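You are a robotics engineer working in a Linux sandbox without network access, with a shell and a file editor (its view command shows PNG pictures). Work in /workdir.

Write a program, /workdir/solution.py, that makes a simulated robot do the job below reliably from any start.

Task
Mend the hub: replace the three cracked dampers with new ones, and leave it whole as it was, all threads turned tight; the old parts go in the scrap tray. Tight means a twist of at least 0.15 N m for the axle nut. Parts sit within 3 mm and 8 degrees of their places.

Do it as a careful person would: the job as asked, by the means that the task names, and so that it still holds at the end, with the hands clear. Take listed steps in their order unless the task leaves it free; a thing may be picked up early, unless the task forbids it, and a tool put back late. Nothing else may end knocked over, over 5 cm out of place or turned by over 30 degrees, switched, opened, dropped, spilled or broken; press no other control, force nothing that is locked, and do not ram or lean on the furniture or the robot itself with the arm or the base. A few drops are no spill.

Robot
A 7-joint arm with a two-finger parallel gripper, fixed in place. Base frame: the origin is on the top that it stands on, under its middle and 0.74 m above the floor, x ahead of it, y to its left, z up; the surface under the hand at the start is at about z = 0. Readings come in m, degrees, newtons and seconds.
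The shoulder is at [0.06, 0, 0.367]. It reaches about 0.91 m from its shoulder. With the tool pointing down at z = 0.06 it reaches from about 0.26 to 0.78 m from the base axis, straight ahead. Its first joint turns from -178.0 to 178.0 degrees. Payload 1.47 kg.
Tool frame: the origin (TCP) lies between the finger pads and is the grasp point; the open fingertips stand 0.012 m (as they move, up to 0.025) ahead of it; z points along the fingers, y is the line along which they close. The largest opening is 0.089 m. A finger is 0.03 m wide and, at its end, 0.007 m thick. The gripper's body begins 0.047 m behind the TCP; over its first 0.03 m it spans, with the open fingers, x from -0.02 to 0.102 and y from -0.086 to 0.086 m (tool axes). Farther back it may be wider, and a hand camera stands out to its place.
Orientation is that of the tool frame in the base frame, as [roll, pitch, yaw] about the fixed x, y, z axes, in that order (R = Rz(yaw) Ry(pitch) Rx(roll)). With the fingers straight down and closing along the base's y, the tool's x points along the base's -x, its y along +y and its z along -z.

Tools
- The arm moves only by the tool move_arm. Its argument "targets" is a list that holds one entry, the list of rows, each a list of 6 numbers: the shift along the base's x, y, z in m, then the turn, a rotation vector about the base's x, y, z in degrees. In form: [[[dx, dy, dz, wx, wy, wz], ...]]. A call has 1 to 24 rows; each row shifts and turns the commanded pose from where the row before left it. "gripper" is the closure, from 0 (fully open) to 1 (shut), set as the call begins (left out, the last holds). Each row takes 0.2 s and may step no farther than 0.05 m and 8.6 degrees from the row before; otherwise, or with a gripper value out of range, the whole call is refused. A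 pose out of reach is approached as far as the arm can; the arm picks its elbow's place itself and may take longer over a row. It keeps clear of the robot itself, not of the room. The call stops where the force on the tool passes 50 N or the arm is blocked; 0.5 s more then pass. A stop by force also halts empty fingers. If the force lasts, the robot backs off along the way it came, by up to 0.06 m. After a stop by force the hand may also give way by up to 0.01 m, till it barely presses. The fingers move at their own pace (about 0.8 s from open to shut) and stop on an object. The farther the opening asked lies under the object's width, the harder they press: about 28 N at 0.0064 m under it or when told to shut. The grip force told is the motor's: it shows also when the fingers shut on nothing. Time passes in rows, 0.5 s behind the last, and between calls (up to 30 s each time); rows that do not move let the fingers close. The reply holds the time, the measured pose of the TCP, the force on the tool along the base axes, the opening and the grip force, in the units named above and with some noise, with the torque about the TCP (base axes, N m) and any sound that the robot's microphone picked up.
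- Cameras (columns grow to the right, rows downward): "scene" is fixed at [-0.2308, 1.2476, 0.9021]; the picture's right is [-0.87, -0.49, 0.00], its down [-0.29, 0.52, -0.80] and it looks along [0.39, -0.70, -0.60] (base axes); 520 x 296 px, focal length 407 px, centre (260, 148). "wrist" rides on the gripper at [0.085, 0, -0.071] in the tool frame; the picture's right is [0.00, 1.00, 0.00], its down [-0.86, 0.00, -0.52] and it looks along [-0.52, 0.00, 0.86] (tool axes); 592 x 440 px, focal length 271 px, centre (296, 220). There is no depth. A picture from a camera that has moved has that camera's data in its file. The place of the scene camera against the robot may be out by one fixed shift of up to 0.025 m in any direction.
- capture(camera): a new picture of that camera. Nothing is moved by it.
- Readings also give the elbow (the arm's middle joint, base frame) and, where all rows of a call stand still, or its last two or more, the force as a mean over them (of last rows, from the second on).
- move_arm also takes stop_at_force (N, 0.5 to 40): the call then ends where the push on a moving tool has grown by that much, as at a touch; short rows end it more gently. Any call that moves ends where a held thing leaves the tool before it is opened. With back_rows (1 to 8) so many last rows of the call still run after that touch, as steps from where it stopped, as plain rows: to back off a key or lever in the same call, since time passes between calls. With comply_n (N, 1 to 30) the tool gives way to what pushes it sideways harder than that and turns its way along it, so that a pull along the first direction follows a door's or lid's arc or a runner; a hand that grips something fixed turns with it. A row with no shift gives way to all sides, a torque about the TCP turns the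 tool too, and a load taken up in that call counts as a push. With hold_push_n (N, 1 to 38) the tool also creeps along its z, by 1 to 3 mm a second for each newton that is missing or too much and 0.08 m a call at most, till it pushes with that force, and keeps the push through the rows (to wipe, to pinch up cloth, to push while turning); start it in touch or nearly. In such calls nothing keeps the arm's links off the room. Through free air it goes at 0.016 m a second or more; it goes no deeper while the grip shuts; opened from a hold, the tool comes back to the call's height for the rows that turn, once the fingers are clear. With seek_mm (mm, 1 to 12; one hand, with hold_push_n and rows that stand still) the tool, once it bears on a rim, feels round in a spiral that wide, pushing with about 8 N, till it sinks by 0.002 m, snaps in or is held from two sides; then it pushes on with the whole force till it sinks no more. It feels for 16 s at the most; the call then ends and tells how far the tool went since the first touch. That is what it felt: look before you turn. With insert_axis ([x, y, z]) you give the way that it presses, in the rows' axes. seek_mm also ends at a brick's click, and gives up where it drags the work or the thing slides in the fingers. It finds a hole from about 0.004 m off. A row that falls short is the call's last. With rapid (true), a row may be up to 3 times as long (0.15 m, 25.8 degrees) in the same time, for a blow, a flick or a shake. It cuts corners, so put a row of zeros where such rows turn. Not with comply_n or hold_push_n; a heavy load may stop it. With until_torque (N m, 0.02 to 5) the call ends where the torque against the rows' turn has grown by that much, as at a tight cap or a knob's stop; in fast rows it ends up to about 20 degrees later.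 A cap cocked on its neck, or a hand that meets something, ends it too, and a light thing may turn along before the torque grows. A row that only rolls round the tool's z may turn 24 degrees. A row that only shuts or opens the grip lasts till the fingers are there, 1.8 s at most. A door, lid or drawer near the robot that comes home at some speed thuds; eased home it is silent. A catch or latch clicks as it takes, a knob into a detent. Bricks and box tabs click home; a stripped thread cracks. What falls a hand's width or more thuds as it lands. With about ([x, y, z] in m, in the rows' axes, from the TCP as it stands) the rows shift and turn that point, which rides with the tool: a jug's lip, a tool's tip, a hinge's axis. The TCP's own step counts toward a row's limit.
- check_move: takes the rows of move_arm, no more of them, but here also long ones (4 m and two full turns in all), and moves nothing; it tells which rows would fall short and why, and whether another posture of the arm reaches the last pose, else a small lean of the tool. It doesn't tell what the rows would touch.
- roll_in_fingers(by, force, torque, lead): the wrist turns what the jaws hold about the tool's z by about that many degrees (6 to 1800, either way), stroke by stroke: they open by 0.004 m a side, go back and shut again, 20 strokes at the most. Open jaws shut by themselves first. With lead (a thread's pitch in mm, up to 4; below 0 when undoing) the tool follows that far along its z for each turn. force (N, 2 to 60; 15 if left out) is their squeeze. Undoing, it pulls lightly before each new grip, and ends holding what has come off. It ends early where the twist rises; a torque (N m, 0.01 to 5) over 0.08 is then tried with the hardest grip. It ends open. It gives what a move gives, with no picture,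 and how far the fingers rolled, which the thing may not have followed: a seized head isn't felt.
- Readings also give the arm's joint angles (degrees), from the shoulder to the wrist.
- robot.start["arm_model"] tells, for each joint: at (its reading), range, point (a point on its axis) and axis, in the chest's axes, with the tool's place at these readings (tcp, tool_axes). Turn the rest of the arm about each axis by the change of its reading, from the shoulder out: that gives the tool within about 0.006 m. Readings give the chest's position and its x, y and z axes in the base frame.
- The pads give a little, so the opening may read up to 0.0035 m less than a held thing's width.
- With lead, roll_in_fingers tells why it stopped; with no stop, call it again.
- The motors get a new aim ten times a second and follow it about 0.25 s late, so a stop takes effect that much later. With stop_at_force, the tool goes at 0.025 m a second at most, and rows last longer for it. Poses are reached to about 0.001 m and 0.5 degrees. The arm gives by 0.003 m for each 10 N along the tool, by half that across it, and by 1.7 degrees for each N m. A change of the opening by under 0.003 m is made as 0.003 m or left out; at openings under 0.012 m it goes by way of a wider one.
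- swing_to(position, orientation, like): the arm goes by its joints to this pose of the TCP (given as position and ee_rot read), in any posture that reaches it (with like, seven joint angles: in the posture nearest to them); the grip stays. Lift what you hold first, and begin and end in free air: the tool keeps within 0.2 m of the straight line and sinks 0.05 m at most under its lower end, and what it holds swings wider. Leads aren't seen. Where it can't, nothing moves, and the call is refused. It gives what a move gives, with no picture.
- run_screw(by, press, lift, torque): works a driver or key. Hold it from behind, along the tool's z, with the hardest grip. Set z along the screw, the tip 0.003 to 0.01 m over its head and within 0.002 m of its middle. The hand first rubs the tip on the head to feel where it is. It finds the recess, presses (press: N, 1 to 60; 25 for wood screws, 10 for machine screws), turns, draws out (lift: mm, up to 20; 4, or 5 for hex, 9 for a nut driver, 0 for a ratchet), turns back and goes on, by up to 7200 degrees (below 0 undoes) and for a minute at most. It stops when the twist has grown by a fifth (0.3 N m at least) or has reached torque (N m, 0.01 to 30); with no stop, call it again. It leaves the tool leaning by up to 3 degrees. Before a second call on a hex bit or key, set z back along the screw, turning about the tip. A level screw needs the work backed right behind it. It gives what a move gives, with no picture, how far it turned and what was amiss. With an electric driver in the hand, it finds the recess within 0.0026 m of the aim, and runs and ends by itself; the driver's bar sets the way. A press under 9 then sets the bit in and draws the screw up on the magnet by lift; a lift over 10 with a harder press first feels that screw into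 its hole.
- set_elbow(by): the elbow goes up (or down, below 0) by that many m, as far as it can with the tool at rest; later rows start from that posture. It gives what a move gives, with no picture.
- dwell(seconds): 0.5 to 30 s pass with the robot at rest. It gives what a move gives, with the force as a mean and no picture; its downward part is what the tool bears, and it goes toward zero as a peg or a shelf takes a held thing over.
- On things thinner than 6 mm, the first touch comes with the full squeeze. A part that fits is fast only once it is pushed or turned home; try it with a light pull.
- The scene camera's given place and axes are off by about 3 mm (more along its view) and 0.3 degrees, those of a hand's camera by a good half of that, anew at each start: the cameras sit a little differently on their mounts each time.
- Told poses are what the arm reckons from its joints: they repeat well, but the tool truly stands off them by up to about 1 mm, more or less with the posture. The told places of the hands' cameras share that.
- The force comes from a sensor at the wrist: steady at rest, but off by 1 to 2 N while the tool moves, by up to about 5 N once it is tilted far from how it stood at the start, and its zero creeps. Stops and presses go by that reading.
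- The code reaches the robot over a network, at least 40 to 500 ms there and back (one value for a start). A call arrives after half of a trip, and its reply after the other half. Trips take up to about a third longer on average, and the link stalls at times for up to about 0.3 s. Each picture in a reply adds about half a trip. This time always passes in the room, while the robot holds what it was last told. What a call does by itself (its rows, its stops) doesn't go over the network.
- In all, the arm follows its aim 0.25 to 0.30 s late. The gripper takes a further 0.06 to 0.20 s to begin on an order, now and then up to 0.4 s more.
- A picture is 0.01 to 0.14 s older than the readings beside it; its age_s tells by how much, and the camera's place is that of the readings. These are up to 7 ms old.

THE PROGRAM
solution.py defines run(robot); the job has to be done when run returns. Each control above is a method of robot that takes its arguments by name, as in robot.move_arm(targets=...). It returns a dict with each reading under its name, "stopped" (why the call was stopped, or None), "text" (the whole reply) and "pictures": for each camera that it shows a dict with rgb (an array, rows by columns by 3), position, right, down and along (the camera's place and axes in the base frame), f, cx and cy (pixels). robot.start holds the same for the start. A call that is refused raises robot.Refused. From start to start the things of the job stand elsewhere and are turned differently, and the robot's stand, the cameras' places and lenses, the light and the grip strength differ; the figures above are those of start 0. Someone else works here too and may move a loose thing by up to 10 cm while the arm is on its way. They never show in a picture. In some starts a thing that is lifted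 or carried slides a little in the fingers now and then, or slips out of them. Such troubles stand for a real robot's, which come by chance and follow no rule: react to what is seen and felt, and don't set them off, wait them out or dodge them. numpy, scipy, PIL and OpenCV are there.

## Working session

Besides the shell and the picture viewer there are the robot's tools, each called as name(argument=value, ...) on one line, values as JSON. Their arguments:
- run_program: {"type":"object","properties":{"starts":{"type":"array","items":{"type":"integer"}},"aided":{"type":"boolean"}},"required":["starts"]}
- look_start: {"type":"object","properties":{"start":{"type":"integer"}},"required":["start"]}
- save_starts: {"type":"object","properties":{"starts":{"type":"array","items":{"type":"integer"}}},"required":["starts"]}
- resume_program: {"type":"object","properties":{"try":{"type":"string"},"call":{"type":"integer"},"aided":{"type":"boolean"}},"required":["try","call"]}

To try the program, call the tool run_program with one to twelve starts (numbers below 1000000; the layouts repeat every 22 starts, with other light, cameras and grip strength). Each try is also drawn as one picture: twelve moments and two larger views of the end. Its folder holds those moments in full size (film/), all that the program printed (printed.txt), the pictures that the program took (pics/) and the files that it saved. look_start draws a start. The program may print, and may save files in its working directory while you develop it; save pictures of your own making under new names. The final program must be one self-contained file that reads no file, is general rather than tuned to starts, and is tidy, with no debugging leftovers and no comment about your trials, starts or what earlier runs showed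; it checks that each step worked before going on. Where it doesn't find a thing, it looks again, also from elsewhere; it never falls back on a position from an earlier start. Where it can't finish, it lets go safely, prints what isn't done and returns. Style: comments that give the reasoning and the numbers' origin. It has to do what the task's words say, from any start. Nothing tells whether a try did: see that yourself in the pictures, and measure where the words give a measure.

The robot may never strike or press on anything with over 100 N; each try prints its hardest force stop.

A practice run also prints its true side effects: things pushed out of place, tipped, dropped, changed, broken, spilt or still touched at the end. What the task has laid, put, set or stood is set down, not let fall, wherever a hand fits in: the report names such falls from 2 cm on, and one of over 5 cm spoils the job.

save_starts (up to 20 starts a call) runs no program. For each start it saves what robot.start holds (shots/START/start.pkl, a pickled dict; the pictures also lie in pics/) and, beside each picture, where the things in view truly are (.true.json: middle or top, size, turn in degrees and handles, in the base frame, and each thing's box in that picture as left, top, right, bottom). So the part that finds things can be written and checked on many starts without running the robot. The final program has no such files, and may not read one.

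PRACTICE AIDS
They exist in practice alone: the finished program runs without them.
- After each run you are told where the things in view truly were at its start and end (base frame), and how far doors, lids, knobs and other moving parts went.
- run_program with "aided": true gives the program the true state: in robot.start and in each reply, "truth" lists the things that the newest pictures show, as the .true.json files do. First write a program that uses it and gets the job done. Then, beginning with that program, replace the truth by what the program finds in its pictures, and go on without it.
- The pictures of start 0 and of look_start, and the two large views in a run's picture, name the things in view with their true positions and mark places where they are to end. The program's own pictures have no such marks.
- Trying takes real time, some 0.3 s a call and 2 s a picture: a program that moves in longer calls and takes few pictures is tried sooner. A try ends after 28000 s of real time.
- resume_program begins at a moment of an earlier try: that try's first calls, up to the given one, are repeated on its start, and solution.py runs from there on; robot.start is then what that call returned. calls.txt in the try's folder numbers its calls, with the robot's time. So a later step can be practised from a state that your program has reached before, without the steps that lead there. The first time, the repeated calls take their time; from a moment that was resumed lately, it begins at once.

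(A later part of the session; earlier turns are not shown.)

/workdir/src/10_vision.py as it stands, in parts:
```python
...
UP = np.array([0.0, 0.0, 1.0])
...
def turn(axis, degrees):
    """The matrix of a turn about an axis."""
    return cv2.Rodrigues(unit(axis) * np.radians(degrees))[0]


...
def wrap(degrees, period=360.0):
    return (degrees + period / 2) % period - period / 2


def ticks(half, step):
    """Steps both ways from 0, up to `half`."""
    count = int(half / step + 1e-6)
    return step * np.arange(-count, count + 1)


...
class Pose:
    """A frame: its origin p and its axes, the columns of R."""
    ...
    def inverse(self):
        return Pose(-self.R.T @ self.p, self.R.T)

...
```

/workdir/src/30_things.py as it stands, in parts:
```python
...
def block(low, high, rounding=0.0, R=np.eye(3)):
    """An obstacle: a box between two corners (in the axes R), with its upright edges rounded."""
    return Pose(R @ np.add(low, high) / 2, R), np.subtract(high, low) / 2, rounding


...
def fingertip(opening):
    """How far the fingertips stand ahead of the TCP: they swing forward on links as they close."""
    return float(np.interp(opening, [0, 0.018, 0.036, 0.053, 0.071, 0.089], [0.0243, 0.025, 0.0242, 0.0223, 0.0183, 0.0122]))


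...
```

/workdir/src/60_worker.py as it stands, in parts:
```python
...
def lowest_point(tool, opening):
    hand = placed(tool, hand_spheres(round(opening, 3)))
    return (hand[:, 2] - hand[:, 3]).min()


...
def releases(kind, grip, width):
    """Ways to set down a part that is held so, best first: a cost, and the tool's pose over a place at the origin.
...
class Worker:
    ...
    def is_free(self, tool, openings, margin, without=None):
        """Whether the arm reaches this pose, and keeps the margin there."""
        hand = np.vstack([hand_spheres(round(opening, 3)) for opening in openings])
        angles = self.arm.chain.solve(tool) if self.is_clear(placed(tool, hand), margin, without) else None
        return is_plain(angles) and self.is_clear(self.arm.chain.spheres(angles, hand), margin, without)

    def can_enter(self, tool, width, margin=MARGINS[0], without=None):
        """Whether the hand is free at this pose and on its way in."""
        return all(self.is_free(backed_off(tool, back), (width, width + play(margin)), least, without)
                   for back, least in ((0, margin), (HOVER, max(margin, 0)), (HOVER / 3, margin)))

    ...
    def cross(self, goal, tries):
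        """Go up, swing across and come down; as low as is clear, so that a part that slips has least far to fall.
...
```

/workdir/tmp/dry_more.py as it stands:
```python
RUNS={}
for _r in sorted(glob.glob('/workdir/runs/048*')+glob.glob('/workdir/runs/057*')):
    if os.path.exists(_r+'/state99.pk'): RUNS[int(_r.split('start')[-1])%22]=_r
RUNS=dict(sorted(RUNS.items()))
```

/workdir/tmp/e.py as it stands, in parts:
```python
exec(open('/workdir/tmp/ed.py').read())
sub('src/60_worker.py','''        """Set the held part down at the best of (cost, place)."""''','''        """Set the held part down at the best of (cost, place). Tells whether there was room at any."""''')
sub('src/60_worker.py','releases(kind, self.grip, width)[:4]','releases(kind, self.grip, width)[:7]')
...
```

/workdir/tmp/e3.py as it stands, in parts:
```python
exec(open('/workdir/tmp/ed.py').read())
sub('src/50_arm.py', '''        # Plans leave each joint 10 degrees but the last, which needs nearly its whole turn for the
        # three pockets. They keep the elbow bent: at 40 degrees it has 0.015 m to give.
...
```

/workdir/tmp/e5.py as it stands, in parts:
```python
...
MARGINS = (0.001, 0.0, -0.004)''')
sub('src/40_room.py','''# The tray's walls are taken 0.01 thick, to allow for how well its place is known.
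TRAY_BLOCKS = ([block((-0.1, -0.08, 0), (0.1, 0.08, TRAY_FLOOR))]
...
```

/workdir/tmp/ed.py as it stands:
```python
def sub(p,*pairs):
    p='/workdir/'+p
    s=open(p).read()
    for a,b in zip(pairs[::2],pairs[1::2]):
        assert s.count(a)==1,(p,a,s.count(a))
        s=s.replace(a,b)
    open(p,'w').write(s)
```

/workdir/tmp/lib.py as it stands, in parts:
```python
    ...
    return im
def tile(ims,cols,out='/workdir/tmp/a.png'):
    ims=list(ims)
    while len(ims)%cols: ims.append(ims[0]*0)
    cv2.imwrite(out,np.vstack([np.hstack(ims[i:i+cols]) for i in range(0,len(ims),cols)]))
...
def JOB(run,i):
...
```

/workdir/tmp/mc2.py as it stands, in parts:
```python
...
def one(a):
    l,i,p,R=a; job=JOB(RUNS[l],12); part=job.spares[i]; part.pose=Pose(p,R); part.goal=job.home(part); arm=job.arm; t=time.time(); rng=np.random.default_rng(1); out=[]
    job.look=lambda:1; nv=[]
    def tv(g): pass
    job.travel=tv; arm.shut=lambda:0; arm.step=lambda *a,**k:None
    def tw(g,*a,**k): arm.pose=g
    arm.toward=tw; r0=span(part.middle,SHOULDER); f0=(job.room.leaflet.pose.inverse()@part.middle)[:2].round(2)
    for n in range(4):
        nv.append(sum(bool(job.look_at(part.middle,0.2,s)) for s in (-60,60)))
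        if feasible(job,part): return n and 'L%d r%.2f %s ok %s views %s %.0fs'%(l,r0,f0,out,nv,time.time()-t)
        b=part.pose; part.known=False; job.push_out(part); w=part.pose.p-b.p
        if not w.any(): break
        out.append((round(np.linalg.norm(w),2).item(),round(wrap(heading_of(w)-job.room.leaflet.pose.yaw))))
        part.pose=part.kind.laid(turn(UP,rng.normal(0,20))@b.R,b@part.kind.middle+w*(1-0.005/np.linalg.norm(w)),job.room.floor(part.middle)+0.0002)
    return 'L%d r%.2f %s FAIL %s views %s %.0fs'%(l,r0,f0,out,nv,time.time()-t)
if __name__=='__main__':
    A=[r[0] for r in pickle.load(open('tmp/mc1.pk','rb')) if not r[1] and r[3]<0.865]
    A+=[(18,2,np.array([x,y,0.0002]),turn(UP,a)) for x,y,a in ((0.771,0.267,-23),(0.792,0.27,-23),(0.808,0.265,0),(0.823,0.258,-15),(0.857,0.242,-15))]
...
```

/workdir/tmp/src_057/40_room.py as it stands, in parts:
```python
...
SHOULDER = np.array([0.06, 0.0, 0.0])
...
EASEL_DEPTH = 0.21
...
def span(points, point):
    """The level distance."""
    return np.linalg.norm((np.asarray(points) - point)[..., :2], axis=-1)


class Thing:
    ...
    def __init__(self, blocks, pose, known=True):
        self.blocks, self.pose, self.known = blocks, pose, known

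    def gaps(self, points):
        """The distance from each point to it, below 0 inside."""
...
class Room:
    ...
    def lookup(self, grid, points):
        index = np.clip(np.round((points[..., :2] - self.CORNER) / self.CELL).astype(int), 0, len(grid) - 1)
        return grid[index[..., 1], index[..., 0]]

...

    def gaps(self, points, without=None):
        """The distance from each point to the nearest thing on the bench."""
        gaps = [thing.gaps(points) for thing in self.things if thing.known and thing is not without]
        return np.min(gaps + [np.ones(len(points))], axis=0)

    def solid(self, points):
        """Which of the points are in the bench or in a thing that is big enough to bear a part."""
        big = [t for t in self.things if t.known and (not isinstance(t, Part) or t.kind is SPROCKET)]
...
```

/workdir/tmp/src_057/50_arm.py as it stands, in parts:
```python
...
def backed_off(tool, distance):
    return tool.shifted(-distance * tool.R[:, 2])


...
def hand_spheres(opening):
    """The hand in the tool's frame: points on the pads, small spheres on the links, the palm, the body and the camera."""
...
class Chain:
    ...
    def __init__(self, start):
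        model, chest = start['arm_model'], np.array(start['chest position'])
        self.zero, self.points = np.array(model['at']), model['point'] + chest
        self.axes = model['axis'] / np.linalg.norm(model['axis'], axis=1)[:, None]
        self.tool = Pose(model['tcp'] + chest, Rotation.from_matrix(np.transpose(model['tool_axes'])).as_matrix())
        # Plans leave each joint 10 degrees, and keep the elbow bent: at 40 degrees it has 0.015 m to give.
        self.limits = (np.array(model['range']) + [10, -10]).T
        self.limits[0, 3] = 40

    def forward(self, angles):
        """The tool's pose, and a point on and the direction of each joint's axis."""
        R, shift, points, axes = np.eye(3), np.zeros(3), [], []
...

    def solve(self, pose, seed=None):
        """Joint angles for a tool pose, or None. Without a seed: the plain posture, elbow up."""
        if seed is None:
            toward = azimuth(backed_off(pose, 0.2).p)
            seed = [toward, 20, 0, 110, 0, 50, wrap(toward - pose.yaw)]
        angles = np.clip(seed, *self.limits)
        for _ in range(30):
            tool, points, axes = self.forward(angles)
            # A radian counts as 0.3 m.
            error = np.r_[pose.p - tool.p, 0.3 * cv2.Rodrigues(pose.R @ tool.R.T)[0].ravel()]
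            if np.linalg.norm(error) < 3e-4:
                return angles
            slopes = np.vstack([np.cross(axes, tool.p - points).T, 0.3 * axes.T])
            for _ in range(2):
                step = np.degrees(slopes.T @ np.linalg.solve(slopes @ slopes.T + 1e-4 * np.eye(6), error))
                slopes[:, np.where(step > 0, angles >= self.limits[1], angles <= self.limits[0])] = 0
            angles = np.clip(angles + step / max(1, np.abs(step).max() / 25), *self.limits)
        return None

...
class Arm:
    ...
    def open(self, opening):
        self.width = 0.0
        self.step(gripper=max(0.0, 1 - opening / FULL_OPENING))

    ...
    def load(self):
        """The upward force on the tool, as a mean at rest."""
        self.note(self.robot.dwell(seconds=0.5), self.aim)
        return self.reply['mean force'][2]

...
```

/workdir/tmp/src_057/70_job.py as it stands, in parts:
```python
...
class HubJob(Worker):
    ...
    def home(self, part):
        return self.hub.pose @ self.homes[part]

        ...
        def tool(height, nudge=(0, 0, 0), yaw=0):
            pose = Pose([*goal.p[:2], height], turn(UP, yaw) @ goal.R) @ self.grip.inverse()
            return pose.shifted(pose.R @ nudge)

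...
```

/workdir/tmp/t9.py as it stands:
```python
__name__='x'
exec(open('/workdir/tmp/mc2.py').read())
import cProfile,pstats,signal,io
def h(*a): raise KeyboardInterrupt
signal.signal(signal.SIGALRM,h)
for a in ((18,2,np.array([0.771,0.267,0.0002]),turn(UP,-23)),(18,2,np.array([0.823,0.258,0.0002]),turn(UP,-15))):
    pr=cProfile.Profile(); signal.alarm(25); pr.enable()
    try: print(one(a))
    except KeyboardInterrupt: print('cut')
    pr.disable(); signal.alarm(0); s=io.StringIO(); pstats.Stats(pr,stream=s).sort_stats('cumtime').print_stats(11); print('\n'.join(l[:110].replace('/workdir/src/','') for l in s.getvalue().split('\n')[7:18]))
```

```bash
cd /workdir && sed -n 110,267p src/10_vision.py; cat src/20_fit.py; cat dev.py
```

```text
    """

    CELL = 0.00025

    def __init__(self, prisms, colour=None, spacing=0.0015, matt=False):
        self.colour, self.solids = colour, []
        self.radius = max(np.abs(outline).max() for outline, *_ in prisms) + 0.001
        # For the test of sight the solid is a grid of columns, each with a bottom and a top.
        n = int(2 * self.radius / self.CELL) + 1
        self.bottoms, self.tops = np.full((n, n), 1.0), np.full((n, n), -1.0)
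        rows = []
        for outline, z0, z1, edges in prisms:
            outlines = outline if np.ndim(outline) == 3 else (outline, outline)
            low, high = (np.c_[o, np.full(len(o), z)] for o, z in zip(outlines, (z0, z1)))
            rows += self._edge_rows(low, high, edges, spacing)
            cells = [np.round((o + self.radius) / self.CELL * 16).astype(np.int32) for o in outlines]
            mask = np.minimum(*[cv2.fillPoly(np.zeros((n, n), np.uint8), [c], 1, shift=4) for c in cells])
            if cv2.contourArea(cells[0], True) > 0:
                self.solids.append((low, high))
                mask = cv2.erode(mask, np.ones((3, 3))) > 0
                self.bottoms[mask] = np.minimum(self.bottoms[mask], z0)
                self.tops[mask] = np.maximum(self.tops[mask], z1)
            else:
                mask = cv2.dilate(mask, np.ones((3, 3))) > 0
                self.tops[mask] = np.minimum(self.tops[mask], z0)
        self.corners = np.vstack([rim for solid in self.solids for rim in solid])
        self.points, self.tangents, self.faces_a, self.faces_b = (np.array(column) for column in zip(*rows))
        self.faint = matt | ((self.faces_a * self.faces_b).sum(1) > 0.95)

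    @staticmethod
    def _edge_rows(low, high, edges, spacing):
        """For points along the edges: place, direction, and the normals of the two faces that meet there."""
        sides = np.roll(low, -1, 0) - low
        walls, faces = unit(np.cross(sides, UP)), unit(np.cross(sides, high - low))
        for i in range(len(low)):
            for name, a, b, other in (('t', high[i - 1], high[i], UP), ('b', low[i - 1], low[i], -UP),
                                      ('u', high[i - 1], high[i], walls[i - 1]), ('l', low[i - 1], low[i], walls[i - 1]),
                                      ('s', low[i], high[i], faces[i])):
                if name in edges:
                    n = max(1, int(np.linalg.norm(b - a) / spacing))
                    yield from ((a + (b - a) * (k + 0.5) / n, unit(b - a), faces[i - 1], other) for k in range(n))

    def hides(self, points, eye):
        """Whether the solid lies between each point and the eye (all in its own frame)."""
        march = points[:, None] + unit(eye - points)[:, None] * np.arange(0.001, 2.5 * self.radius, 0.001)[:, None]
        cells = np.clip(np.round((march[..., :2] + self.radius) / self.CELL).astype(int), 0, len(self.tops) - 1)
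        column = cells[..., 1], cells[..., 0]
        return ((march[..., 2] > self.bottoms[column] + 1e-4) & (march[..., 2] < self.tops[column] - 1e-4)).any(1)

    def edges_seen(self, eye):
        """Indices of the edge points that show from the eye, and which of them are on the outline."""
        rays = eye - self.points
        a, b = (rays * self.faces_a).sum(1) > 0, (rays * self.faces_b).sum(1) > 0
        index = np.flatnonzero(np.where(self.faint, a != b, a | b))
        index = index[~self.hides(self.points[index], eye)]
        return index, (a != b)[index]


# The wrist camera in the tool's frame, as told (x right, y down, z along).
CAMERA = Pose([0.085, 0, -0.071], turn([0, 1, 0], -31.15) @ turn(UP, 90))


BENCH_COLOUR = np.array([105, 132, 147], np.float32)  # in plain light


def hsv(image):
    return cv2.split(cv2.cvtColor(image / 255, cv2.COLOR_RGB2HSV))


def colour_cast(picture):
    """The camera's gain in each channel, from a picture of the bench: under any cast that is the bluest big thing."""
    pixels = cv2.blur(picture['rgb'].astype(np.float32), (5, 5)).reshape(-1, 3) + 1
    brightness = pixels.max(1)
    pixels = pixels[(brightness > np.median(brightness) / 2) & (brightness < 250)]
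    blueness = pixels[:, 2] / pixels[:, 0]
    gains = np.median(pixels[blueness > 0.9 * np.percentile(blueness, 95)], axis=0) / BENCH_COLOUR
    return gains / gains.mean()


def in_plain_light(image, cast):
    """The bench fills much of most pictures, so it tells how strong the light is there and what cast is left."""
    hue, sat, val = hsv(image / cast)
    blue = (hue > 172) & (hue < 220) & (sat > 0.1) & (sat < 0.5) & (val > 0.15)
    if blue.sum() > 2000:
        # In cold light white things are bluish too, but paler than the bench.
        cast = np.percentile(image[blue & (sat > 0.7 * np.percentile(sat[blue], 85))], 60, axis=0) / BENCH_COLOUR
    plain = (image / cast).astype(np.float32)
    # A channel that is burnt out is taken to be as bright as any, so that white stays white.
    return np.where(image > 250, plain.max(2, keepdims=True), plain)


class View:
    """A picture of the wrist camera. `mount` is how the camera truly sits against its told pose."""

    def __init__(self, picture, cast, mount):
        self.rgb = np.ascontiguousarray(picture['rgb'])
        self.told = Pose(picture['position'], np.array([picture[k] for k in ('right', 'down', 'along')]).T)
        self.camera, self.tool = self.told @ mount, self.told @ CAMERA.inverse()
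        self.f = picture['f']
        # Pixel indices count from the middle of the first pixel, the camera's data from its edge.
        self.centre = np.array([picture['cx'], picture['cy']]) - 0.5
        self.usable = np.ones(self.rgb.shape[:2], np.uint8)
        self.usable[:3] = self.usable[-3:] = self.usable[:, :3] = self.usable[:, -3:] = 0
        self.smoothed = cv2.GaussianBlur(self.rgb.astype(np.float32), (0, 0), 0.6)
        self.plain = in_plain_light(self.smoothed, cast)

    def project(self, points):
        local = (np.asarray(points) - self.camera.p) @ self.camera.R
        return self.centre + self.f * local[..., :2] / np.maximum(local[..., 2:], 1e-3)

    def at_height(self, pixels, z):
        """Where the rays through these pixels meet the height z."""
        flat = (np.asarray(pixels, float) - self.centre) / self.f
        rays = np.concatenate([flat, np.ones_like(flat[..., :1])], -1) @ self.camera.R.T
        return self.camera.p + rays * (z - self.camera.p[2]) / np.minimum(rays[..., 2:], -1e-3)

    @staticmethod
    def sample(image, pixels):
        """The image at these pixels, 0 outside it."""
        flat = np.clip(pixels, -9, 9999).reshape(-1, 2).astype(np.float32)
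        width = 1024
        padded = np.zeros((-(-max(len(flat), 1) // width) * width, 2), np.float32)
        padded[:len(flat)] = flat
        values = cv2.remap(image, padded.reshape(-1, width, 2), None, cv2.INTER_LINEAR)
        return values.reshape(-1, *image.shape[2:])[:len(flat)].reshape(pixels.shape[:-1] + image.shape[2:])

    def edge_points(self, shape, pose):
        """The shape's visible edge points (own frame), their normals in the picture, and which are on its outline."""
        index, outline = shape.edges_seen(pose.inverse() @ self.camera.p)
        points = shape.points[index]
        pixels = self.project(pose @ points)
        along = self.project(pose @ (points + 1e-4 * shape.tangents[index])) - pixels
        length = np.linalg.norm(along, axis=1)
        # An edge seen end on has no direction worth following.
        keep = (self.sample(self.usable, pixels) > 0) & (length > 0.25 * np.percentile(np.r_[length, 0], 90))
        return points[keep], along[keep, ::-1] * [1, -1] / length[keep, None], outline[keep]

    def find_edges(self, shape, pose, reach):
        """Look across each visible edge of the shape, up to `reach` pixels, for a step in colour.

        Gives what edge_points gives, with the steps' offsets and their sharpness (0 to 1) put in.
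        """
        points, normals, outline = self.edge_points(shape, pose)
        pixels, along = self.project(pose @ points), normals[:, ::-1] * [-1, 1]
        steps = np.arange(-reach - 1, reach + 1.01, 0.5)
        lines = pixels[:, None] + normals[:, None] * steps[:, None]
        colours = sum(self.sample(self.smoothed, lines + k * along[:, None]) for k in (-1, 0, 1)) / 3
        # Contrast is taken against the brightness at hand, so that steps between dark faces count too.
        slope = np.linalg.norm(colours[:, 2:] - colours[:, :-2], axis=2)
        gain = 1 / (20 + np.linalg.norm(colours[:, 1:-1], axis=2))
        peaks = (slope[:, 1:-1] >= slope[:, :-2]) & (slope[:, 1:-1] > slope[:, 2:])
        contrast = (slope * gain)[:, 1:-1]
        sharp = peaks * contrast ** 2 / (contrast ** 2 + 0.08 ** 2)
        best = np.argmax(sharp * np.exp(-0.5 * (steps[2:-2] / reach) ** 2), axis=1)
        row = np.arange(len(best))
        a, b, c = (slope[row, best + k] for k in range(3))
        offsets = steps[2:-2][best] + 0.25 * np.clip((a - c) / np.minimum(a - 2 * b + c, -1e-6), -1, 1)
        return points, normals, offsets, sharp[row, best], outline


def fit(shape, pose, views, slack, reaches=(6, 4, 3, 2, 2, 1.5), axes=np.eye(3), mount_slack=None):
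    """Move the shape till its edges lie on those in the views.

    `slack` is how far the pose may be out, as standard deviations along and about the `axes` (m,
    degrees; 0 holds it fast). With `mount_slack` the camera's seat on its mount is fitted too.
    Gives the pose, the share of edge points that were found within a pixel, and the seat.
    """
    scale = np.r_[slack, np.zeros(6) if mount_slack is None else mount_slack] * np.tile([1] * 3 + [np.pi / 180] * 3, 2)
    free = np.flatnonzero(scale)
    x = np.zeros(12)

    def placed(x):
        if mount_slack is not None:
            for view in views:
                view.camera = view.told @ Pose().nudged((x * scale)[6:])
        return pose.nudged(((x * scale)[:6].reshape(2, 3) @ axes.T).ravel())

    def across(x, found):
        now = placed(x)
        return np.concatenate([(v.project(now @ f[0]) * f[1]).sum(1) for v, f in zip(views, found)])

    for reach in reaches:
        now = placed(x)
        found = [view.find_edges(shape, now, reach) for view in views]
        base = across(x, found)
        if len(base) < 12:
            break
        offsets, sharp = (np.concatenate([f[k] for f in found]) for k in (2, 3))
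        slopes = np.stack([(across(x + 1e-3 * np.eye(12)[k], found) - base) / 1e-3 for k in free], 1)
        # Neighbouring edge points err alike: a view counts as 30 readings, each good to 0.3 pixels.
        worth = 30 * len(views) / len(base) / 0.3 ** 2
        step = np.zeros(len(free))
        for width in (reach, reach / 2, reach / 3, reach / 3):
            weights = worth * sharp / (1 + ((offsets - slopes @ step) / width) ** 2) ** 2
            step = np.linalg.solve(slopes.T @ (slopes * weights[:, None]) + np.eye(len(free)),
                                   slopes.T @ (weights * offsets) - x[free])
        x[free] += step
    now = placed(x)
    return now, match(shape, now, views), Pose().nudged((x * scale)[6:])


def match(shape, pose, views):
    """How well the views bear the pose out, 0 to 1. Outlines count thrice: inner edges may be faint."""
    scores = []
    for view in views:
        _, _, offsets, sharp, outline = view.find_edges(shape, pose, 2)
        if len(offsets) >= 12:
            scores.append(np.average(sharp * np.exp(-0.5 * (offsets / 0.8) ** 2), weights=1 + 2 * outline))
    return float(np.mean(scores)) if scores else 0.0


# ===================================== development harness =====================================
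import pickle, os, sys, traceback
EXTRA = PREP = None
DROPS = None       # {kind name: chance per carry}
RESUME = None      # path of a state file
STOP_AFTER = None  # index of the last step
exec(open('/workdir/devcfg.py').read()) if os.path.exists('/workdir/devcfg.py') else None
T0 = time.time()
LOG = open('log.txt', 'w', buffering=1)
D = dict(n=0, t=0, depth=0, truth=[], pics=0, job=None, notes=[])
def log(*a): print('%6.1f %4d' % (D['t'], D['n']), '  ' * D['depth'], *a, file=LOG)
def fp(p): return '(%.1f %.1f %.1f | y%.1f t%.1f)' % (*(p.p * 1000), p.yaw, p.tilt)
def fg(p): return '(%.2f %.2f %.2f | %s)' % (*(p.p * 1000), rotation_vector(p.R @ np.diag([1., -1, -1]) @ turn(UP, -round(heading_of((p.R @ np.diag([1., -1, -1]))[:, 0]) / 15) * 15)).round(1))
NAMES = {'spacer': 'spacer collar', 'sprocket': 'rear sprocket'}
def truth_of(kind, pose):
    mid = pose @ kind.middle
    c = [t for t in D['truth'] if t['name'] == NAMES.get(kind.name, kind.name) and 'centre' in t]
    if not c: return ''
    t = min(c, key=lambda t: np.linalg.norm(t['centre'] - mid))
    return 'TRUTH d=%s yaw %s tilt %s' % (((mid - t['centre']) * 1000).round(1), t['yaw'], t['tilt'])
RNG = np.random.default_rng()
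def dropping(robot, name, kw):
    job = D['job']
    if not (DROPS and job and job.held and job.arm.width and name in ('swing_to', 'move_arm') and 'gripper' not in kw): return None
    if D.get('carried') is not job.held:
        D['carried'] = job.held
        D['countdown'] = RNG.choice([0, 1, 2, 2, 2, 2, 3, 4, 5]) if RNG.random() < DROPS.get(job.held.kind.name, 0) else -1
    D['countdown'] -= 1
    if D['countdown'] != -1 or (name == 'move_arm' and job.held.kind is SPROCKET and job.held.kind.bottom(job.arm.pose @ job.grip) < 0.02): return None
    u = RNG.uniform(0.1, 1); D['carried'] = None
    if name == 'swing_to':
        pose = job.arm.chain.forward(job.arm.joints + u * (np.array(kw['like']) - job.arm.joints))[0]
        robot.swing_to(position=pose.p.tolist(), orientation=Rotation.from_matrix(pose.R).as_euler('xyz', degrees=True).tolist(), like=(job.arm.joints + u * (np.array(kw['like']) - job.arm.joints)).tolist())
        d = np.array(kw['position']) - pose.p; d = d / max(np.linalg.norm(d), 0.08) * 0.02
        rows = [[*d[:2].round(4).tolist(), 0, 0, 0, 0]] * 3
    else:
        rows = kw['targets'][0]
        robot.move_arm(**{**kw, 'targets': [rows[:max(1, int(u * len(rows)))]]}); rows = [[0] * 6]
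    r0 = robot.move_arm(targets=[rows], gripper=max(0, 1 - (job.arm.opening + 0.004) / FULL_OPENING))
    r = robot.move_arm(targets=[[[0] * 6]], gripper=1.0); D['n'] += 2; r['stopped'] = 'injected'
    D['notes'].append('DROP %s z%.0f r%.0f' % (job.held.kind.name, 1000 * job.held.kind.bottom(Pose(r0['position'], job.arm.pose.R) @ job.grip), 1000 * span(r0['position'], job.hub.pose.p))); log('!!!!', D['notes'][-1])
    return r
class Spy:
    def __init__(s, robot): s._r = robot; s.start = robot.start; s.Refused = robot.Refused
    def __getattr__(s, name):
        f = getattr(s._r, name)
        def call(**kw):
            try: r = dropping(s._r, name, kw) or f(**kw)
            except s._r.Refused as e:
                log('REFUSED', name, str(e)[:30], *[np.round(v, 2 if k == 'position' else 0) for k, v in kw.items() if k != 'targets']); D['notes'].append('#%d REF' % D['n']); raise
            D['n'] += 1
            if 'truth' in r: D['truth'] = r['truth']
            if name == 'capture':
                job = D['job']; D['pics'] += 1
                pic = dict(r['pictures']['wrist']); pic.pop('rgb')
                pickle.dump(dict(pic=pic, truth=r.get('truth'), opening=job.arm.opening, n=D['n'], mount=job.mount and (job.mount.p, job.mount.R),
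                                 held=job.held and job.held.kind.name, grip=job.held and (job.grip.p, job.grip.R)), open('v%04d.pkl' % D['n'], 'wb'))
                log('capture')
            else:
                D['t'] = r['t']
                extra = [l for l in r['text'].split('\n') if not l.startswith(('t:', 'position', 'ee_rot', 'force', 'mean force', 'moment', 'grip_w', 'finger_f', 'joint angles', 'elbow', 'chest', 'joints allow', 'stops so far'))]
                arg = {k: round(v, 2) for k, v in kw.items() if k not in ('targets', 'position', 'orientation', 'like')}
                if 'targets' in kw:
                    rows = np.array(kw['targets'][0]); arg['d'] = '%dx %s %s' % (len(rows), (rows.sum(0)[:3] * 1000).round(1), rows.sum(0)[3:].round(1))
                if 'like' in kw: arg['dq'] = int(np.abs(np.array(kw['like']) - r['joint angles']).max()); arg['q'] = np.round(r['joint angles']).astype(int).tolist()
                D['line'] = ('.', name, ' '.join('%s=%s' % x for x in arg.items()), '->', (np.array(r['position']) * 1000).round(1), 'F', r.get('mean force', r['force']), 'Mz', r['moment'][2], 'w', r['grip_width'], 'ff', r['finger_force'], ' '.join(extra).replace('the force on the tool changed by as much', 'TOUCH')[:150])
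            return r
        return call
_note = Arm.note
def note(self, reply, aim):
    try: _note(self, reply, aim)
    finally:
        line = D.pop('line', None)
        if line: log(*line[:5], 'e', ((self.pose.p - self.aim.p) * 1000).round(1), *line[5:])
Arm.note = note
def traced(cls, name, after=None):
    f = getattr(cls, name)
    def g(self, *a, **k):
        log(name, *[x.kind.name for x in a if isinstance(x, Part)], *[np.round(x, 3) for x in a if isinstance(x, (np.ndarray, float, int))])
        D['depth'] += 1
        try:
            r = f(self, *a, **k)
            if after: log('=', after(self, r, *a))
            return r
        except Mishap as e:
            if not getattr(e, 'logged', 0):
                log('MISHAP', e); e.logged = 1; D['notes'].append('%.0fs #%d %s: %s' % (D['t'], D['n'], name, e))
            if sum('not to be found' in n for n in D['notes']) > 2: raise RuntimeError('lost for good')
            if len(D['notes']) > 4 and len({n.split(': ')[-1] for n in D['notes'][-5:]}) == 1 and 'get at' not in str(e) or time.time() - T0 > 2400: raise RuntimeError('stuck')
            raise
        finally: D['depth'] -= 1
    setattr(cls, name, g)
_best_fit, _fit = best_fit, fit
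def best_fit(shape, poses, views, *a, **k):
    r = _best_fit(shape, poses, views, *a, **k); (r[1] > 0.25 or 'blur' not in k) and log('  best_fit', fp(r[0]), 'rating %.2f' % r[1]); return r
def _wrap_finder(f):
    def g(*a):
        r = f(*a); log(f.__name__, fp(r[0]), 'score %.2f' % r[1]); return r
    return g
find_tray, find_board, find_leaflet = map(_wrap_finder, (find_tray, find_board, find_leaflet))
_part = lambda s, r, part, *a: '%s %s %s' % (r if r is not None else '', fp(part.pose), truth_of(part.kind, part.pose))
for _n in ('confirm', 'find'): traced(Worker, _n, _part)
traced(Worker, 'examine', lambda s, r, kind, *a: 'rating %.2f %s %s' % (r[0], r[1] and fp(r[1]), r[1] and truth_of(kind, r[1])))
traced(HubJob, 'is_fitted', _part)
traced(Worker, 'measure_grip', lambda s, r, v: '%s rate %.2f %s' % (fg(s.grip), rate(s.held.kind.held_shape, v.tool @ s.grip, [v]), truth_of(s.held.kind, v.tool @ s.grip)))
traced(Worker, 'choose_grasp', lambda s, r, *a: '%s w %.3f open %.3f' % (fp(r[0]), r[1], r[2]))
traced(HubJob, 'measure_hub', lambda s, r: '%s mount %s %s' % (fp(s.hub.pose), (s.mount.p * 1000).round(1), rotation_vector(s.mount.R).round(2)))
traced(HubJob, 'locate_hub', lambda s, r: fp(s.hub.pose))
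traced(HubJob, 'seat', lambda s, r, goal, *a: 'above goal %.1f' % ((s.held_bottom() - goal.p[2]) * 1000))
_cross = Worker.cross
def cross(self, goal, tries):
    r = _cross(self, goal, tries)
    if not r: log('NO WAY', fp(goal)); D['notes'].append('#%d NOWAY' % D['n'])
    return r
Worker.cross = cross
traced(Worker, 'let_go', lambda s, r: D.update(carried=None) or '')
for _n in ('push_out', 'pinch', 'lift', 'set_down', 'recover'): traced(Worker, _n)
for _n in ('survey', 'find_pockets', 'put_aside', 'scrap', 'fit_part', 'screw_on', 'check_scrap', 'locate_tray', 'locate_part', 'unscrew', 'take_for_seating'): traced(HubJob, _n)
for _n in ('nut_holds', 'tighten', 'can_seat'): traced(HubJob, _n, lambda s, r, *a: r)
def _things(job): return [(t.pose.p, t.pose.R, t.known, getattr(t, 'fitted', None)) for t in job.room.things]
def save_state(job, i):
    st = dict(v2=1, i=i, n=D['n'], things=_things(job), mount=job.mount and (job.mount.p, job.mount.R), lowest=job.lowest, bare=np.packbits(job.room.bare),
              to_cloth=job.room.to_cloth.astype('f2'), to_edge=job.room.to_edge.astype('f2'), start={k: v for k, v in D['start'].items() if k != 'pictures'},
              aim=(job.arm.aim.p, job.arm.aim.R), homes=[(h.p, h.R) for h in job.homes.values()], reply={k: v for k, v in job.arm.reply.items() if k != 'pictures'})
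    import gzip; pickle.dump(st, gzip.open('state%02d.pk' % i, 'wb'))
def load_state(job, st):
    if 'v2' not in st: st['things'].insert(1, st['things'].pop(4))
    for t, (p, R, known, fitted) in zip(job.room.things, st['things']):
        t.pose, t.known = Pose(p, R), known
        if fitted is not None: t.fitted = fitted
    job.mount = st['mount'] and Pose(*st['mount']); job.lowest = st['lowest']; room = job.room
    room.bare = np.unpackbits(st['bare'])[:room.bare.size].reshape(room.bare.shape) > 0
    room.to_cloth, room.to_edge = st['to_cloth'].astype(float), st['to_edge'].astype(float)
    for k, h in zip(list(job.homes)[:3], st['homes']): job.homes[k] = Pose(*h)
    job.arm.note(st['reply'], Pose(*st['aim']))
def run(robot):
    spy = Spy(robot); first = 0
    if RESUME:
        import gzip; st = pickle.load(gzip.open(RESUME)); spy.start = {**st['start'], 'pictures': {'wrist': {'rgb': cv2.imread(os.path.dirname(RESUME) + '/pics/000_wrist.png')[:, :, ::-1]}}}; D['n'] = st['n']; first = st['i']
    D['start'] = spy.start
    job = D['job'] = HubJob(spy)
    if RESUME:
        load_state(job, st)
        if 'joint angles' in robot.start: job.arm.note(robot.start, None)
        if PREP: PREP(job)
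    steps = job.steps()
    try:
        if EXTRA: EXTRA(job); return
        for i, (name, step) in enumerate(steps):
            if i < first: continue
            if STOP_AFTER is not None and i > STOP_AFTER: break
            save_state(job, i); log('#### STEP', i, name)
            trouble = job.persist(step)
            if trouble:
                print('STOPPED at step', i, name, ':', trouble); job.persist(job.recover); break
        else: print('MENDED')
        save_state(job, 99)
        job.persist(job.stand_back)
    except Exception:
        log(traceback.format_exc()); print(traceback.format_exc()[-900:])
    print('; '.join(n for i, n in enumerate(D['notes']) if not (i and 'slipped' in n and 'DROP' in D['notes'][i - 1]) and not (i and n.split(' ', 2)[-1] == D['notes'][i - 1].split(' ', 2)[-1]))[:500])
```

```bash
cd /workdir && cat > tmp/t10.py <<'E'
exec(open('/workdir/tmp/lib.py').read()); exec(open('/workdir/tmp/dry_more.py').read())
job=JOB(RUNS[18],12); c=job.arm.chain
print(c.points.round(4), c.zero, c.limits)
for e in (40,20,0):
    ds=[]
    for r in range(-180,180,30):
        t,p,a=c.forward(np.array([0,60,0,e,r,30,0.])); ds.append((np.linalg.norm(p[5]-p[1]), np.linalg.norm(backed_off(t,0.3).p-[0.06,0,0.367])))
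    print(e,np.round(ds,3)[:,0].min(),np.round(ds,3)[:,0].max(), t.inverse()@p[5], t.inverse()@p[6])
E
timeout 60 python3 tmp/t10.py
```

```text
[[ 0.06   -0.0003  0.3671]
 [ 0.06   -0.0003  0.3671]
 [ 0.0184 -0.1738  0.5995]
 [ 0.0685 -0.1669  0.6136]
 [ 0.3952 -0.0408  0.5875]
 [ 0.3952 -0.0408  0.5875]
 [ 0.462  -0.0048  0.4904]] [  76.52  -37.52  -63.81  126.57  -34.43   75.18 -151.75] [[-165. -106. -165.   40. -165.  -85. -165.]
 [ 165.  108.  165.  171.  165.  168.  165.]]
40 0.642 0.642 [-0.07595469  0.00004936 -0.24682856] [ 0.00001978  0.00002506 -0.14980006]
20 0.649 0.649 [-0.07595469  0.00004936 -0.24682856] [ 0.00001978  0.00002506 -0.14980006]
0 0.636 0.636 [-0.07595469  0.00004936 -0.24682856] [ 0.00001978  0.00002506 -0.14980006]
```

```bash
cd /workdir && cat > tmp/e1.py <<'E'
exec(open('/workdir/tmp/ed.py').read())
sub('src/50_arm.py', """        self.limits[0, 3] = 40
""", """        self.limits[0, 3] = 40
        self.wrist = self.tool.inverse() @ self.points[5]
        self.reach = np.linalg.norm(self.forward(np.array([0, 0, 0, 40, 0, 0, 0]))[1][5] - self.points[0])
""")
sub('src/50_arm.py', """        if seed is None:
            toward""", """        # The last joint swings the wrist on a circle round the tool's z; some of that has to be within reach.
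        x, y, z = pose.inverse() @ self.points[0]
        if np.hypot(np.hypot(x, y) - np.hypot(*self.wrist[:2]), z - self.wrist[2]) > self.reach + 0.002:
            return None
        if seed is None:
            toward""")
sub('src/40_room.py', """        self.blocks, self.pose, self.known = blocks, pose, known
""", """        self.blocks, self.pose, self.known = blocks, pose, known
        self.radius = max(np.linalg.norm(frame.p) + np.linalg.norm(half) for frame, half, _ in blocks)
""")
sub('src/40_room.py', """    def gaps(self, points, without=None):
        \"\"\"The distance from each point to the nearest thing on the bench.\"\"\"
        gaps = [thing.gaps(points) for thing in self.things if thing.known and thing is not without]
        return np.min(gaps + [np.ones(len(points))], axis=0)
""", """    def gaps(self, points, without=None):
        \"\"\"The distance from each point to the nearest thing on the bench; beyond 0.1 it may be told too great.\"\"\"
        low, high = points.min(0), points.max(0)
        gaps = [thing.gaps(points) for thing in self.things if thing.known and thing is not without
                and np.linalg.norm(np.clip(thing.pose.p, low, high) - thing.pose.p) < thing.radius + 0.1]
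        return np.min(gaps + [np.ones(len(points))], axis=0)
""")
E
python3 tmp/e1.py && timeout 100 python3 tmp/t9.py
```

```text
cut
31009/20009    0.015    0.000   23.149    0.001 {built-in method builtins.all}
        3    0.014    0.005   22.000    7.333 60_worker.py:383(push_out)
    34144    0.168    0.000   19.856    0.001 60_worker.py:115(is_clear)
    34144    0.221    0.000   19.089    0.001 40_room.py:133(clearance)
    35599    1.208    0.000   18.855    0.001 40_room.py:121(gaps)
   150561   11.489    0.000   12.992    0.000 40_room.py:37(gaps)
    14298    0.031    0.000   11.080    0.001 60_worker.py:125(can_enter)
    28599    0.029    0.000   11.038    0.000 60_worker.py:127(<genexpr>)
    14349    0.057    0.000   10.985    0.001 60_worker.py:119(is_free)
       32    0.022    0.001   10.710    0.335 60_worker.py:130(choose)

cut
27677/16149    0.016    0.000   23.821    0.001 {built-in method builtins.all}
    41792    0.203    0.000   20.349    0.000 60_worker.py:115(is_clear)
       22    0.019    0.001   19.905    0.905 60_worker.py:130(choose)
    41792    0.244    0.000   19.224    0.000 40_room.py:133(clearance)
    43067    1.372    0.000   18.895    0.000 40_room.py:121(gaps)
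    12030    0.016    0.000   13.877    0.001 60_worker.py:410(suits)
   148240   10.816    0.000   12.232    0.000 40_room.py:37(gaps)
    38406    0.066    0.000   11.573    0.000 60_worker.py:411(<genexpr>)
    15372    0.036    0.000   10.380    0.001 60_worker.py:125(can_enter)
    30745    0.032    0.000   10.330    0.000 60_worker.py:127(<genexpr>)
```

```bash
cd /workdir && cat > tmp/e1.py <<'E'
exec(open('/workdir/tmp/ed.py').read())
sub('src/50_arm.py', """        # The last joint swings the wrist on a circle round the tool's z; some of that has to be within reach.
        x, y, z = pose.inverse() @ self.points[0]
        if np.hypot(np.hypot(x, y) - np.hypot(*self.wrist[:2]), z - self.wrist[2]) > self.reach + 0.002:
            return None
""", "")
sub('src/50_arm.py', """    def solve(self, pose, seed=None):""", """    def is_beyond(self, pose):
        \"\"\"The last joint swings the wrist on a circle round the tool's z. Tells whether all of that is out of reach.\"\"\"
        x, y, z = (self.points[0] - pose.p) @ pose.R
        return np.hypot(np.hypot(x, y) - np.hypot(*self.wrist[:2]), z - self.wrist[2]) > self.reach + 0.002

    def solve(self, pose, seed=None):""")
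sub('src/60_worker.py', """        hand = np.vstack([hand_spheres(round(opening, 3)) for opening in openings])
""", """        if self.arm.chain.is_beyond(tool):
            return False
        hand = np.vstack([hand_spheres(round(opening, 3)) for opening in openings])
""")
E
python3 tmp/e1.py; ls runs/058*6244*/ runs/058*6244*/film | head -40; cat > tmp/t10.py <<'E'
exec(open('/workdir/tmp/lib.py').read()); exec(open('/workdir/tmp/dry_more.py').read())
job=JOB(RUNS[18],12); room=job.room
xs=np.arange(0.2,0.95,0.001); ys=np.arange(-0.25,0.5,0.001); X,Y=np.meshgrid(xs,ys)
part=job.spares[2]; part.pose=Pose(np.array([0.771,0.267,0.0002]),turn(UP,-23))
im=np.full(X.shape+(3,),255,np.uint8)
P=np.c_[X.ravel(),Y.ravel(),0*X.ravel()]
im[(room.lookup(room.to_edge,P)<=0).reshape(X.shape)]=(200,255,200)
for z,c in ((0.25,(255,220,220)),(0.15,(255,180,180)),(0.08,(255,120,120)),(0.005,(160,160,160)),(0.02,(0,0,0))):
    im[(room.gaps(P+z*UP)<0).reshape(X.shape)]=c
for r in (0.7,0.8): im[np.abs(span(P,SHOULDER)-r).reshape(X.shape)<0.001]=(0,0,255)
cv2.imwrite('tmp/a.png',im[::-1]); print(room.leaflet.pose.inverse()@part.middle)
E
timeout 100 python3 tmp/t10.py
```

```text
runs/058_start6244/:
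calls.txt
film
film.png
pics
printed.txt
solution.py

runs/058_start6244/film:
00_0s.png
01_44s.png
02_132s.png
03_187s.png
04_290s.png
05_405s.png
06_647s.png
07_937s.png
08_1160s.png
09_1361s.png
10_1697s.png
11_1946s.png
[-0.24576983  0.01816145  0.01205   ]
```

View /workdir/tmp/a.png

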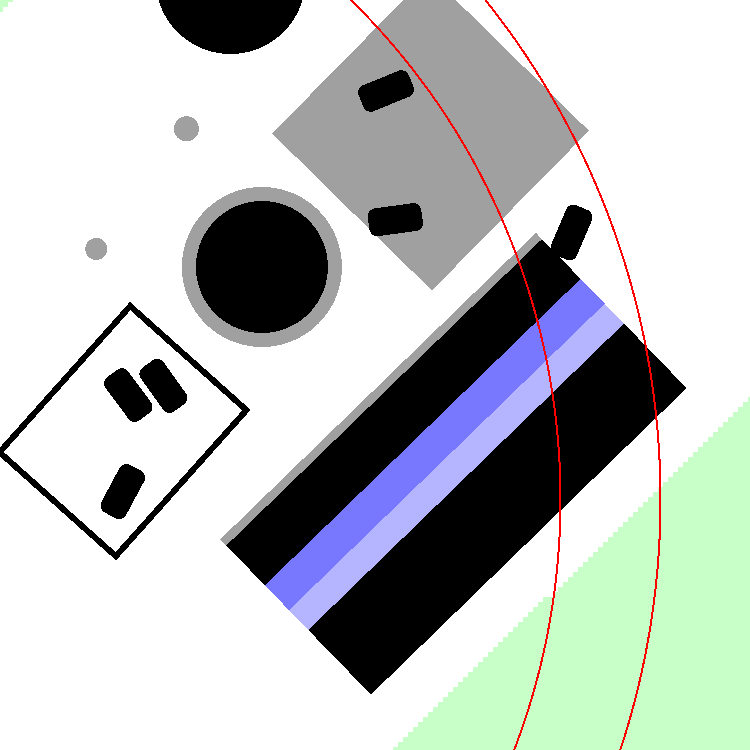

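```bash
cd /workdir && python3 -c "
import cv2,glob,numpy as np
r='runs/058_start6244/'
print(len(glob.glob(r+'pics/*wrist.png')))
fs=sorted(glob.glob(r+'pics/*_wrist.png'),key=lambda f:int(f.split('/')[-1].split('_')[0]))
import json
out=[]
for f in fs:
    j=json.load(open(f[:-4]+'.json'))
    p=np.array(j['position']); a=np.array(j['along']); d=np.array([0.771,0.267,0.01])-p
    if np.linalg.norm(d)<0.33 and d@a/np.linalg.norm(d)>0.9: out.append(f)
print(len(out),[o.split('/')[-1] for o in out[:12]])
ims=[cv2.imread(f) for f in out[:4]]
cv2.imwrite('tmp/a.png',np.vstack([np.hstack(ims[:2]),np.hstack(ims[2:4])]))
"
```

```text
210
43 ['041_wrist.png', '302_wrist.png', '317_wrist.png', '319_wrist.png', '334_wrist.png', '336_wrist.png', '338_wrist.png', '353_wrist.png', '355_wrist.png', '360_wrist.png', '375_wrist.png', '377_wrist.png']
```

View /workdir/tmp/a.png

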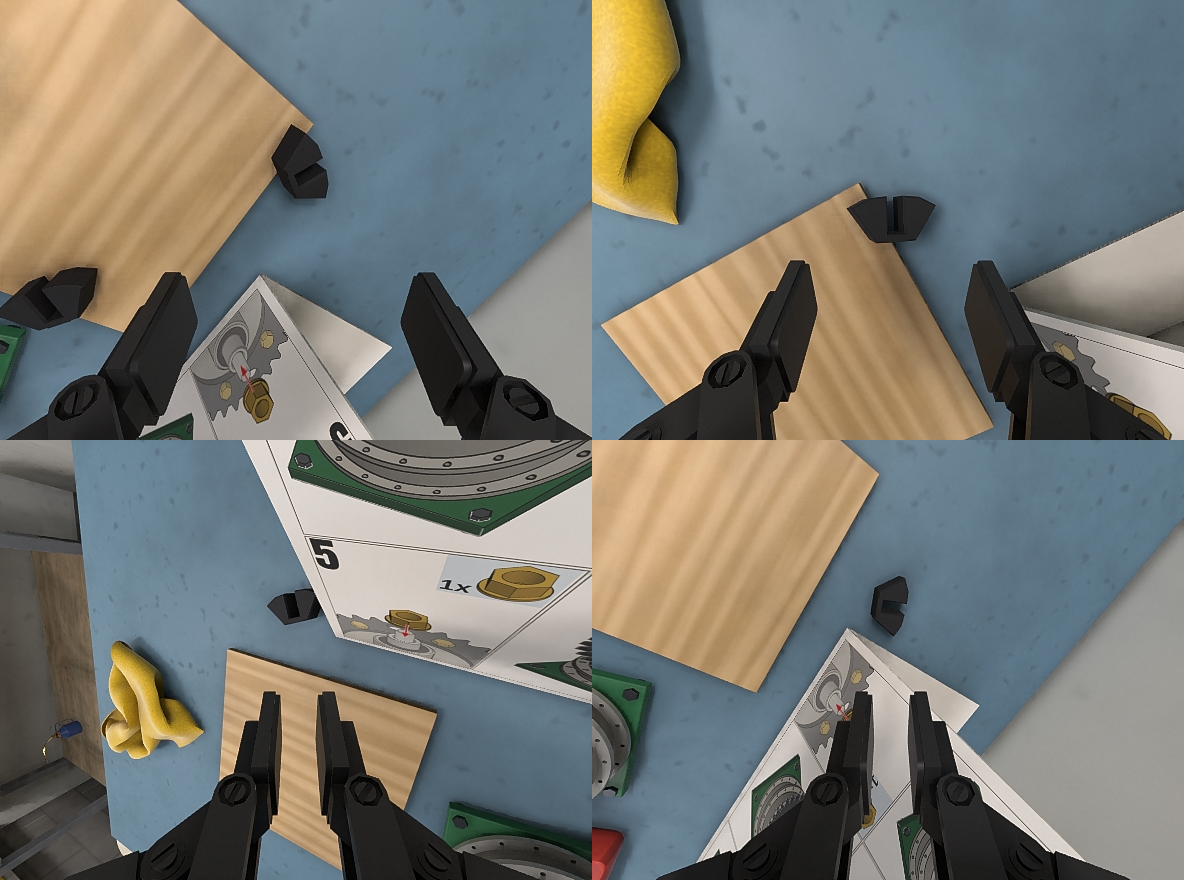

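```bash
cd /workdir && cat > tmp/t10.py <<'E'
exec(open('/workdir/tmp/lib.py').read()); exec(open('/workdir/tmp/dry_more.py').read())
first=1
for l,r in RUNS.items():
    job=JOB(r,12); T=None
    for f in sorted(glob.glob(r+'/v*.pkl'))[:6]:
        for t in pickle.load(open(f,'rb'))['truth'] or []:
            if 'leaf' in t['name'] or 'sheet' in t['name'] or 'instr' in t['name']: T=t
    if T is None:
        print(l,'none'); continue
    if first: print(T); first=0
    P=job.room.leaflet.pose
    print(l,((P.inverse()@np.array(T['centre']))*1000).round(1),round(wrap(P.yaw-T['yaw'],90),1),end='; ')
E
timeout 100 python3 tmp/t10.py
```

```text
{'name': 'leaflet', 'centre': [0.575, 0.39, 0.133], 'size': [0.42, 0.193, 0.265], 'yaw': -90.0, 'tilt': 0, 'foot_top_z': [0.0, 0.265]}
0 [  1.7  97.8 133. ] 0.4; 1 [  4.   98.3 133. ] 0.0; 2 [ -0.5  93.9 133. ] -0.2; 3 [  2.7  97.  133. ] -0.5; 4 [  2.1  96.2 133. ] 0.5; 5 [  3.6  93.4 133. ] 0.4; 6 none
7 [  4.3  96.  133. ] 0.3; 8 [  1.7  97.  133. ] 0.2; 9 [  2.3 101.8 133. ] -0.9; 10 [ -1.7  97.  133. ] -0.2; 11 [ -0.3  97.5 133. ] 0.3; 12 [  0.7  97.2 133. ] 0.4; 13 [  1.5  94.5 133. ] -0.4; 14 [  0.7  96.8 133. ] 0.1; 15 none
16 [  1.8  96.5 133. ] 0.5; 17 [  3.5  97.  133. ] 0.1; 18 [  2.   96.8 133. ] 0.1; 19 [  0.2  98.6 133. ] -0.7; 20 [  2.1  98.4 133. ] -0.2; 21 [  1.1  96.5 133. ] -0.1; 
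```

```bash
cd /workdir && cat > tmp/mc3.py <<'E'
exec(open('/workdir/tmp/lib.py').read()); exec(open('/workdir/tmp/dry_more.py').read())
from multiprocessing import Pool
def grasps(kind,pose,skews):
    for hi,(middle, axis, width, sides) in enumerate(kind.holds):
        middle, axis = pose @ middle, pose.R @ axis
        patch = np.array([(a, b) for a in np.linspace(-1, 1, 9) for b in np.linspace(-1, 1, 7)]) @ np.array(sides) @ pose.R.T
        if abs(axis[2]) > 0.65: continue
        closings=[turn(UP,yaw)@turn(np.cross(axis,UP),roll)@axis for yaw,roll in skews]
        for y in np.vstack([closings, np.negative(closings)]):
            for pitch in range(-50, 51, 10):
                z = turn(y, pitch) @ (y * y[2] - UP) / np.sqrt(1 - y[2] ** 2)
                R = np.c_[np.cross(y, z), y, z]
                for aside, depth in itertools.product(ticks(0.012,0.004), np.arange(0.010, -0.006, -0.002)):
                    x, _, ahead = (patch @ R + [aside, 0, -depth]).T
                    share = np.mean((np.abs(x) < 0.014) & (ahead < -0.001)) * abs(y @ axis) ** 8
                    if share > 0.2 and z[2] < -0.5:
                        yield hi,Pose(middle - R @ [aside, 0, fingertip(width) - depth], R), width, share
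def one(a):
    l,i,p,R=a; job=JOB(RUNS[l],12); part=job.spares[i]; part.pose=Pose(p,R); part.goal=job.home(part); k=part.kind; out=[]
    for half,skews in ((0.22,[(0,0)]),(0.212,[(0,0)]),(0.22,[(0,15),(0,-15)]),(0.22,[(15,0),(-15,0)]),(0.212,[(0,15),(0,-15)]),(0.212,[(15,0),(-15,0)])):
        job.room.leaflet.blocks=[block((-half, -0.008, 0), (half, 0.04, 0.315), R=turn([1, 0, 0], -30)),block((-half, 0.12, 0), (half, EASEL_DEPTH, 0.265))]
        r='-'
        for hi,tool,width,share in grasps(k,part.pose,skews):
            if not job.arm.chain.is_beyond(tool) and lowest_point(tool,width)>0.001 and job.can_enter(tool,width,-0.004,part) and releases(k,tool.inverse()@part.pose,width): r=str(hi); break
        out.append(r)
    return 'L%d r%.2f %s '%(l,span(part.middle,SHOULDER),(job.room.leaflet.pose.inverse()@part.middle)[:2].round(3))+' '.join(out)
if __name__=='__main__':
    A=[r[0] for r in pickle.load(open('tmp/mc1.pk','rb')) if not r[1]]
    A+=[(18,2,np.array([x,y,0.0002]),turn(UP,a)) for x,y,a in ((0.771,0.267,-23),(0.792,0.27,-23),(0.808,0.265,0),(0.823,0.258,-15),(0.857,0.242,-15))]
    with Pool(2) as P:
        for r in P.imap(one,A): print(r,flush=True)
E
time timeout 400 python3 tmp/mc3.py
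```

```text
L1 r0.81 [-0.303  0.037] 3 3 1 3 1 3
L1 r0.81 [-0.276  0.069] - - - - - -
L2 r0.87 [-0.313  0.048] - - - - - -
L2 r0.88 [-0.354 -0.02 ] - - - - - -
L2 r0.92 [-0.383  0.023] - - - - - -
L2 r0.88 [-0.326  0.045] - - - - - -
L2 r0.86 [-0.364 -0.093] - - - - - -
L2 r0.91 [-0.38   0.002] - - - - - -
L4 r0.85 [-0.292 -0.112] 3 3 3 1 3 1
L4 r0.85 [-0.292 -0.1  ] 3 3 1 1 1 1
L4 r0.87 [-0.328 -0.133] - - - - - -
L4 r0.72 [-0.186 -0.175] 3 3 0 0 0 0
L5 r0.89 [-0.343 -0.124] - - - - - -
L5 r0.86 [-0.35  -0.241] - - - - - -
L8 r0.85 [-0.461  0.009] 3 3 3 3 3 3
L8 r0.87 [-0.48   0.021] - - - - - -
L8 r0.88 [-0.479  0.03 ] - - - - - -
L8 r0.85 [-0.434  0.06 ] - - - - - -
L10 r0.89 [-0.365 -0.14 ] - - - - - -
L10 r0.90 [-0.378 -0.127] - - - - - -
L14 r0.85 [-0.342 -0.151] 3 3 1 1 1 1
L14 r0.84 [-0.338 -0.158] 4 4 0 0 0 0
L15 r0.85 [-0.295  0.006] - - - - - -
L15 r0.83 [-0.281 -0.009] 3 3 0 0 0 0
L15 r0.85 [-0.307 -0.003] - - 0 0 0 0
L15 r0.80 [-0.253 -0.009] - - 0 4 0 0
L17 r0.84 [-0.314 -0.018] 4 4 0 0 0 0
L18 r0.88 [-0.389 -0.007] - - - - - -
L18 r0.85 [-0.347 -0.   ] - - - - - -
L18 r0.77 [-0.264 -0.008] 4 4 0 0 0 0
L18 r0.88 [-0.398 -0.041] - - - - - -
L19 r0.75 [-0.266 -0.062] 4 4 0 0 0 0
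L19 r0.76 [-0.275  0.034] - 4 0 - 0 4
L19 r0.76 [-0.276  0.075] - - - - - -
L19 r0.81 [-0.329 -0.01 ] 4 4 0 0 0 0
L19 r0.84 [-0.354  0.039] 4 4 - 4 - 4
L21 r0.82 [-0.332 -0.104] 4 4 0 0 0 0
L18 r0.76 [-0.246  0.018] - - 1 - 1 -
L18 r0.78 [-0.263  0.031] - - 1 - 1 -
L18 r0.79 [-0.271  0.045] - - - - - -
L18 r0.81 [-0.277  0.061] - - - - - -
L18 r0.83 [-0.29   0.096] - - - - - -
real	0m27.502s
user	0m52.234s
sys	0m0.183s
```

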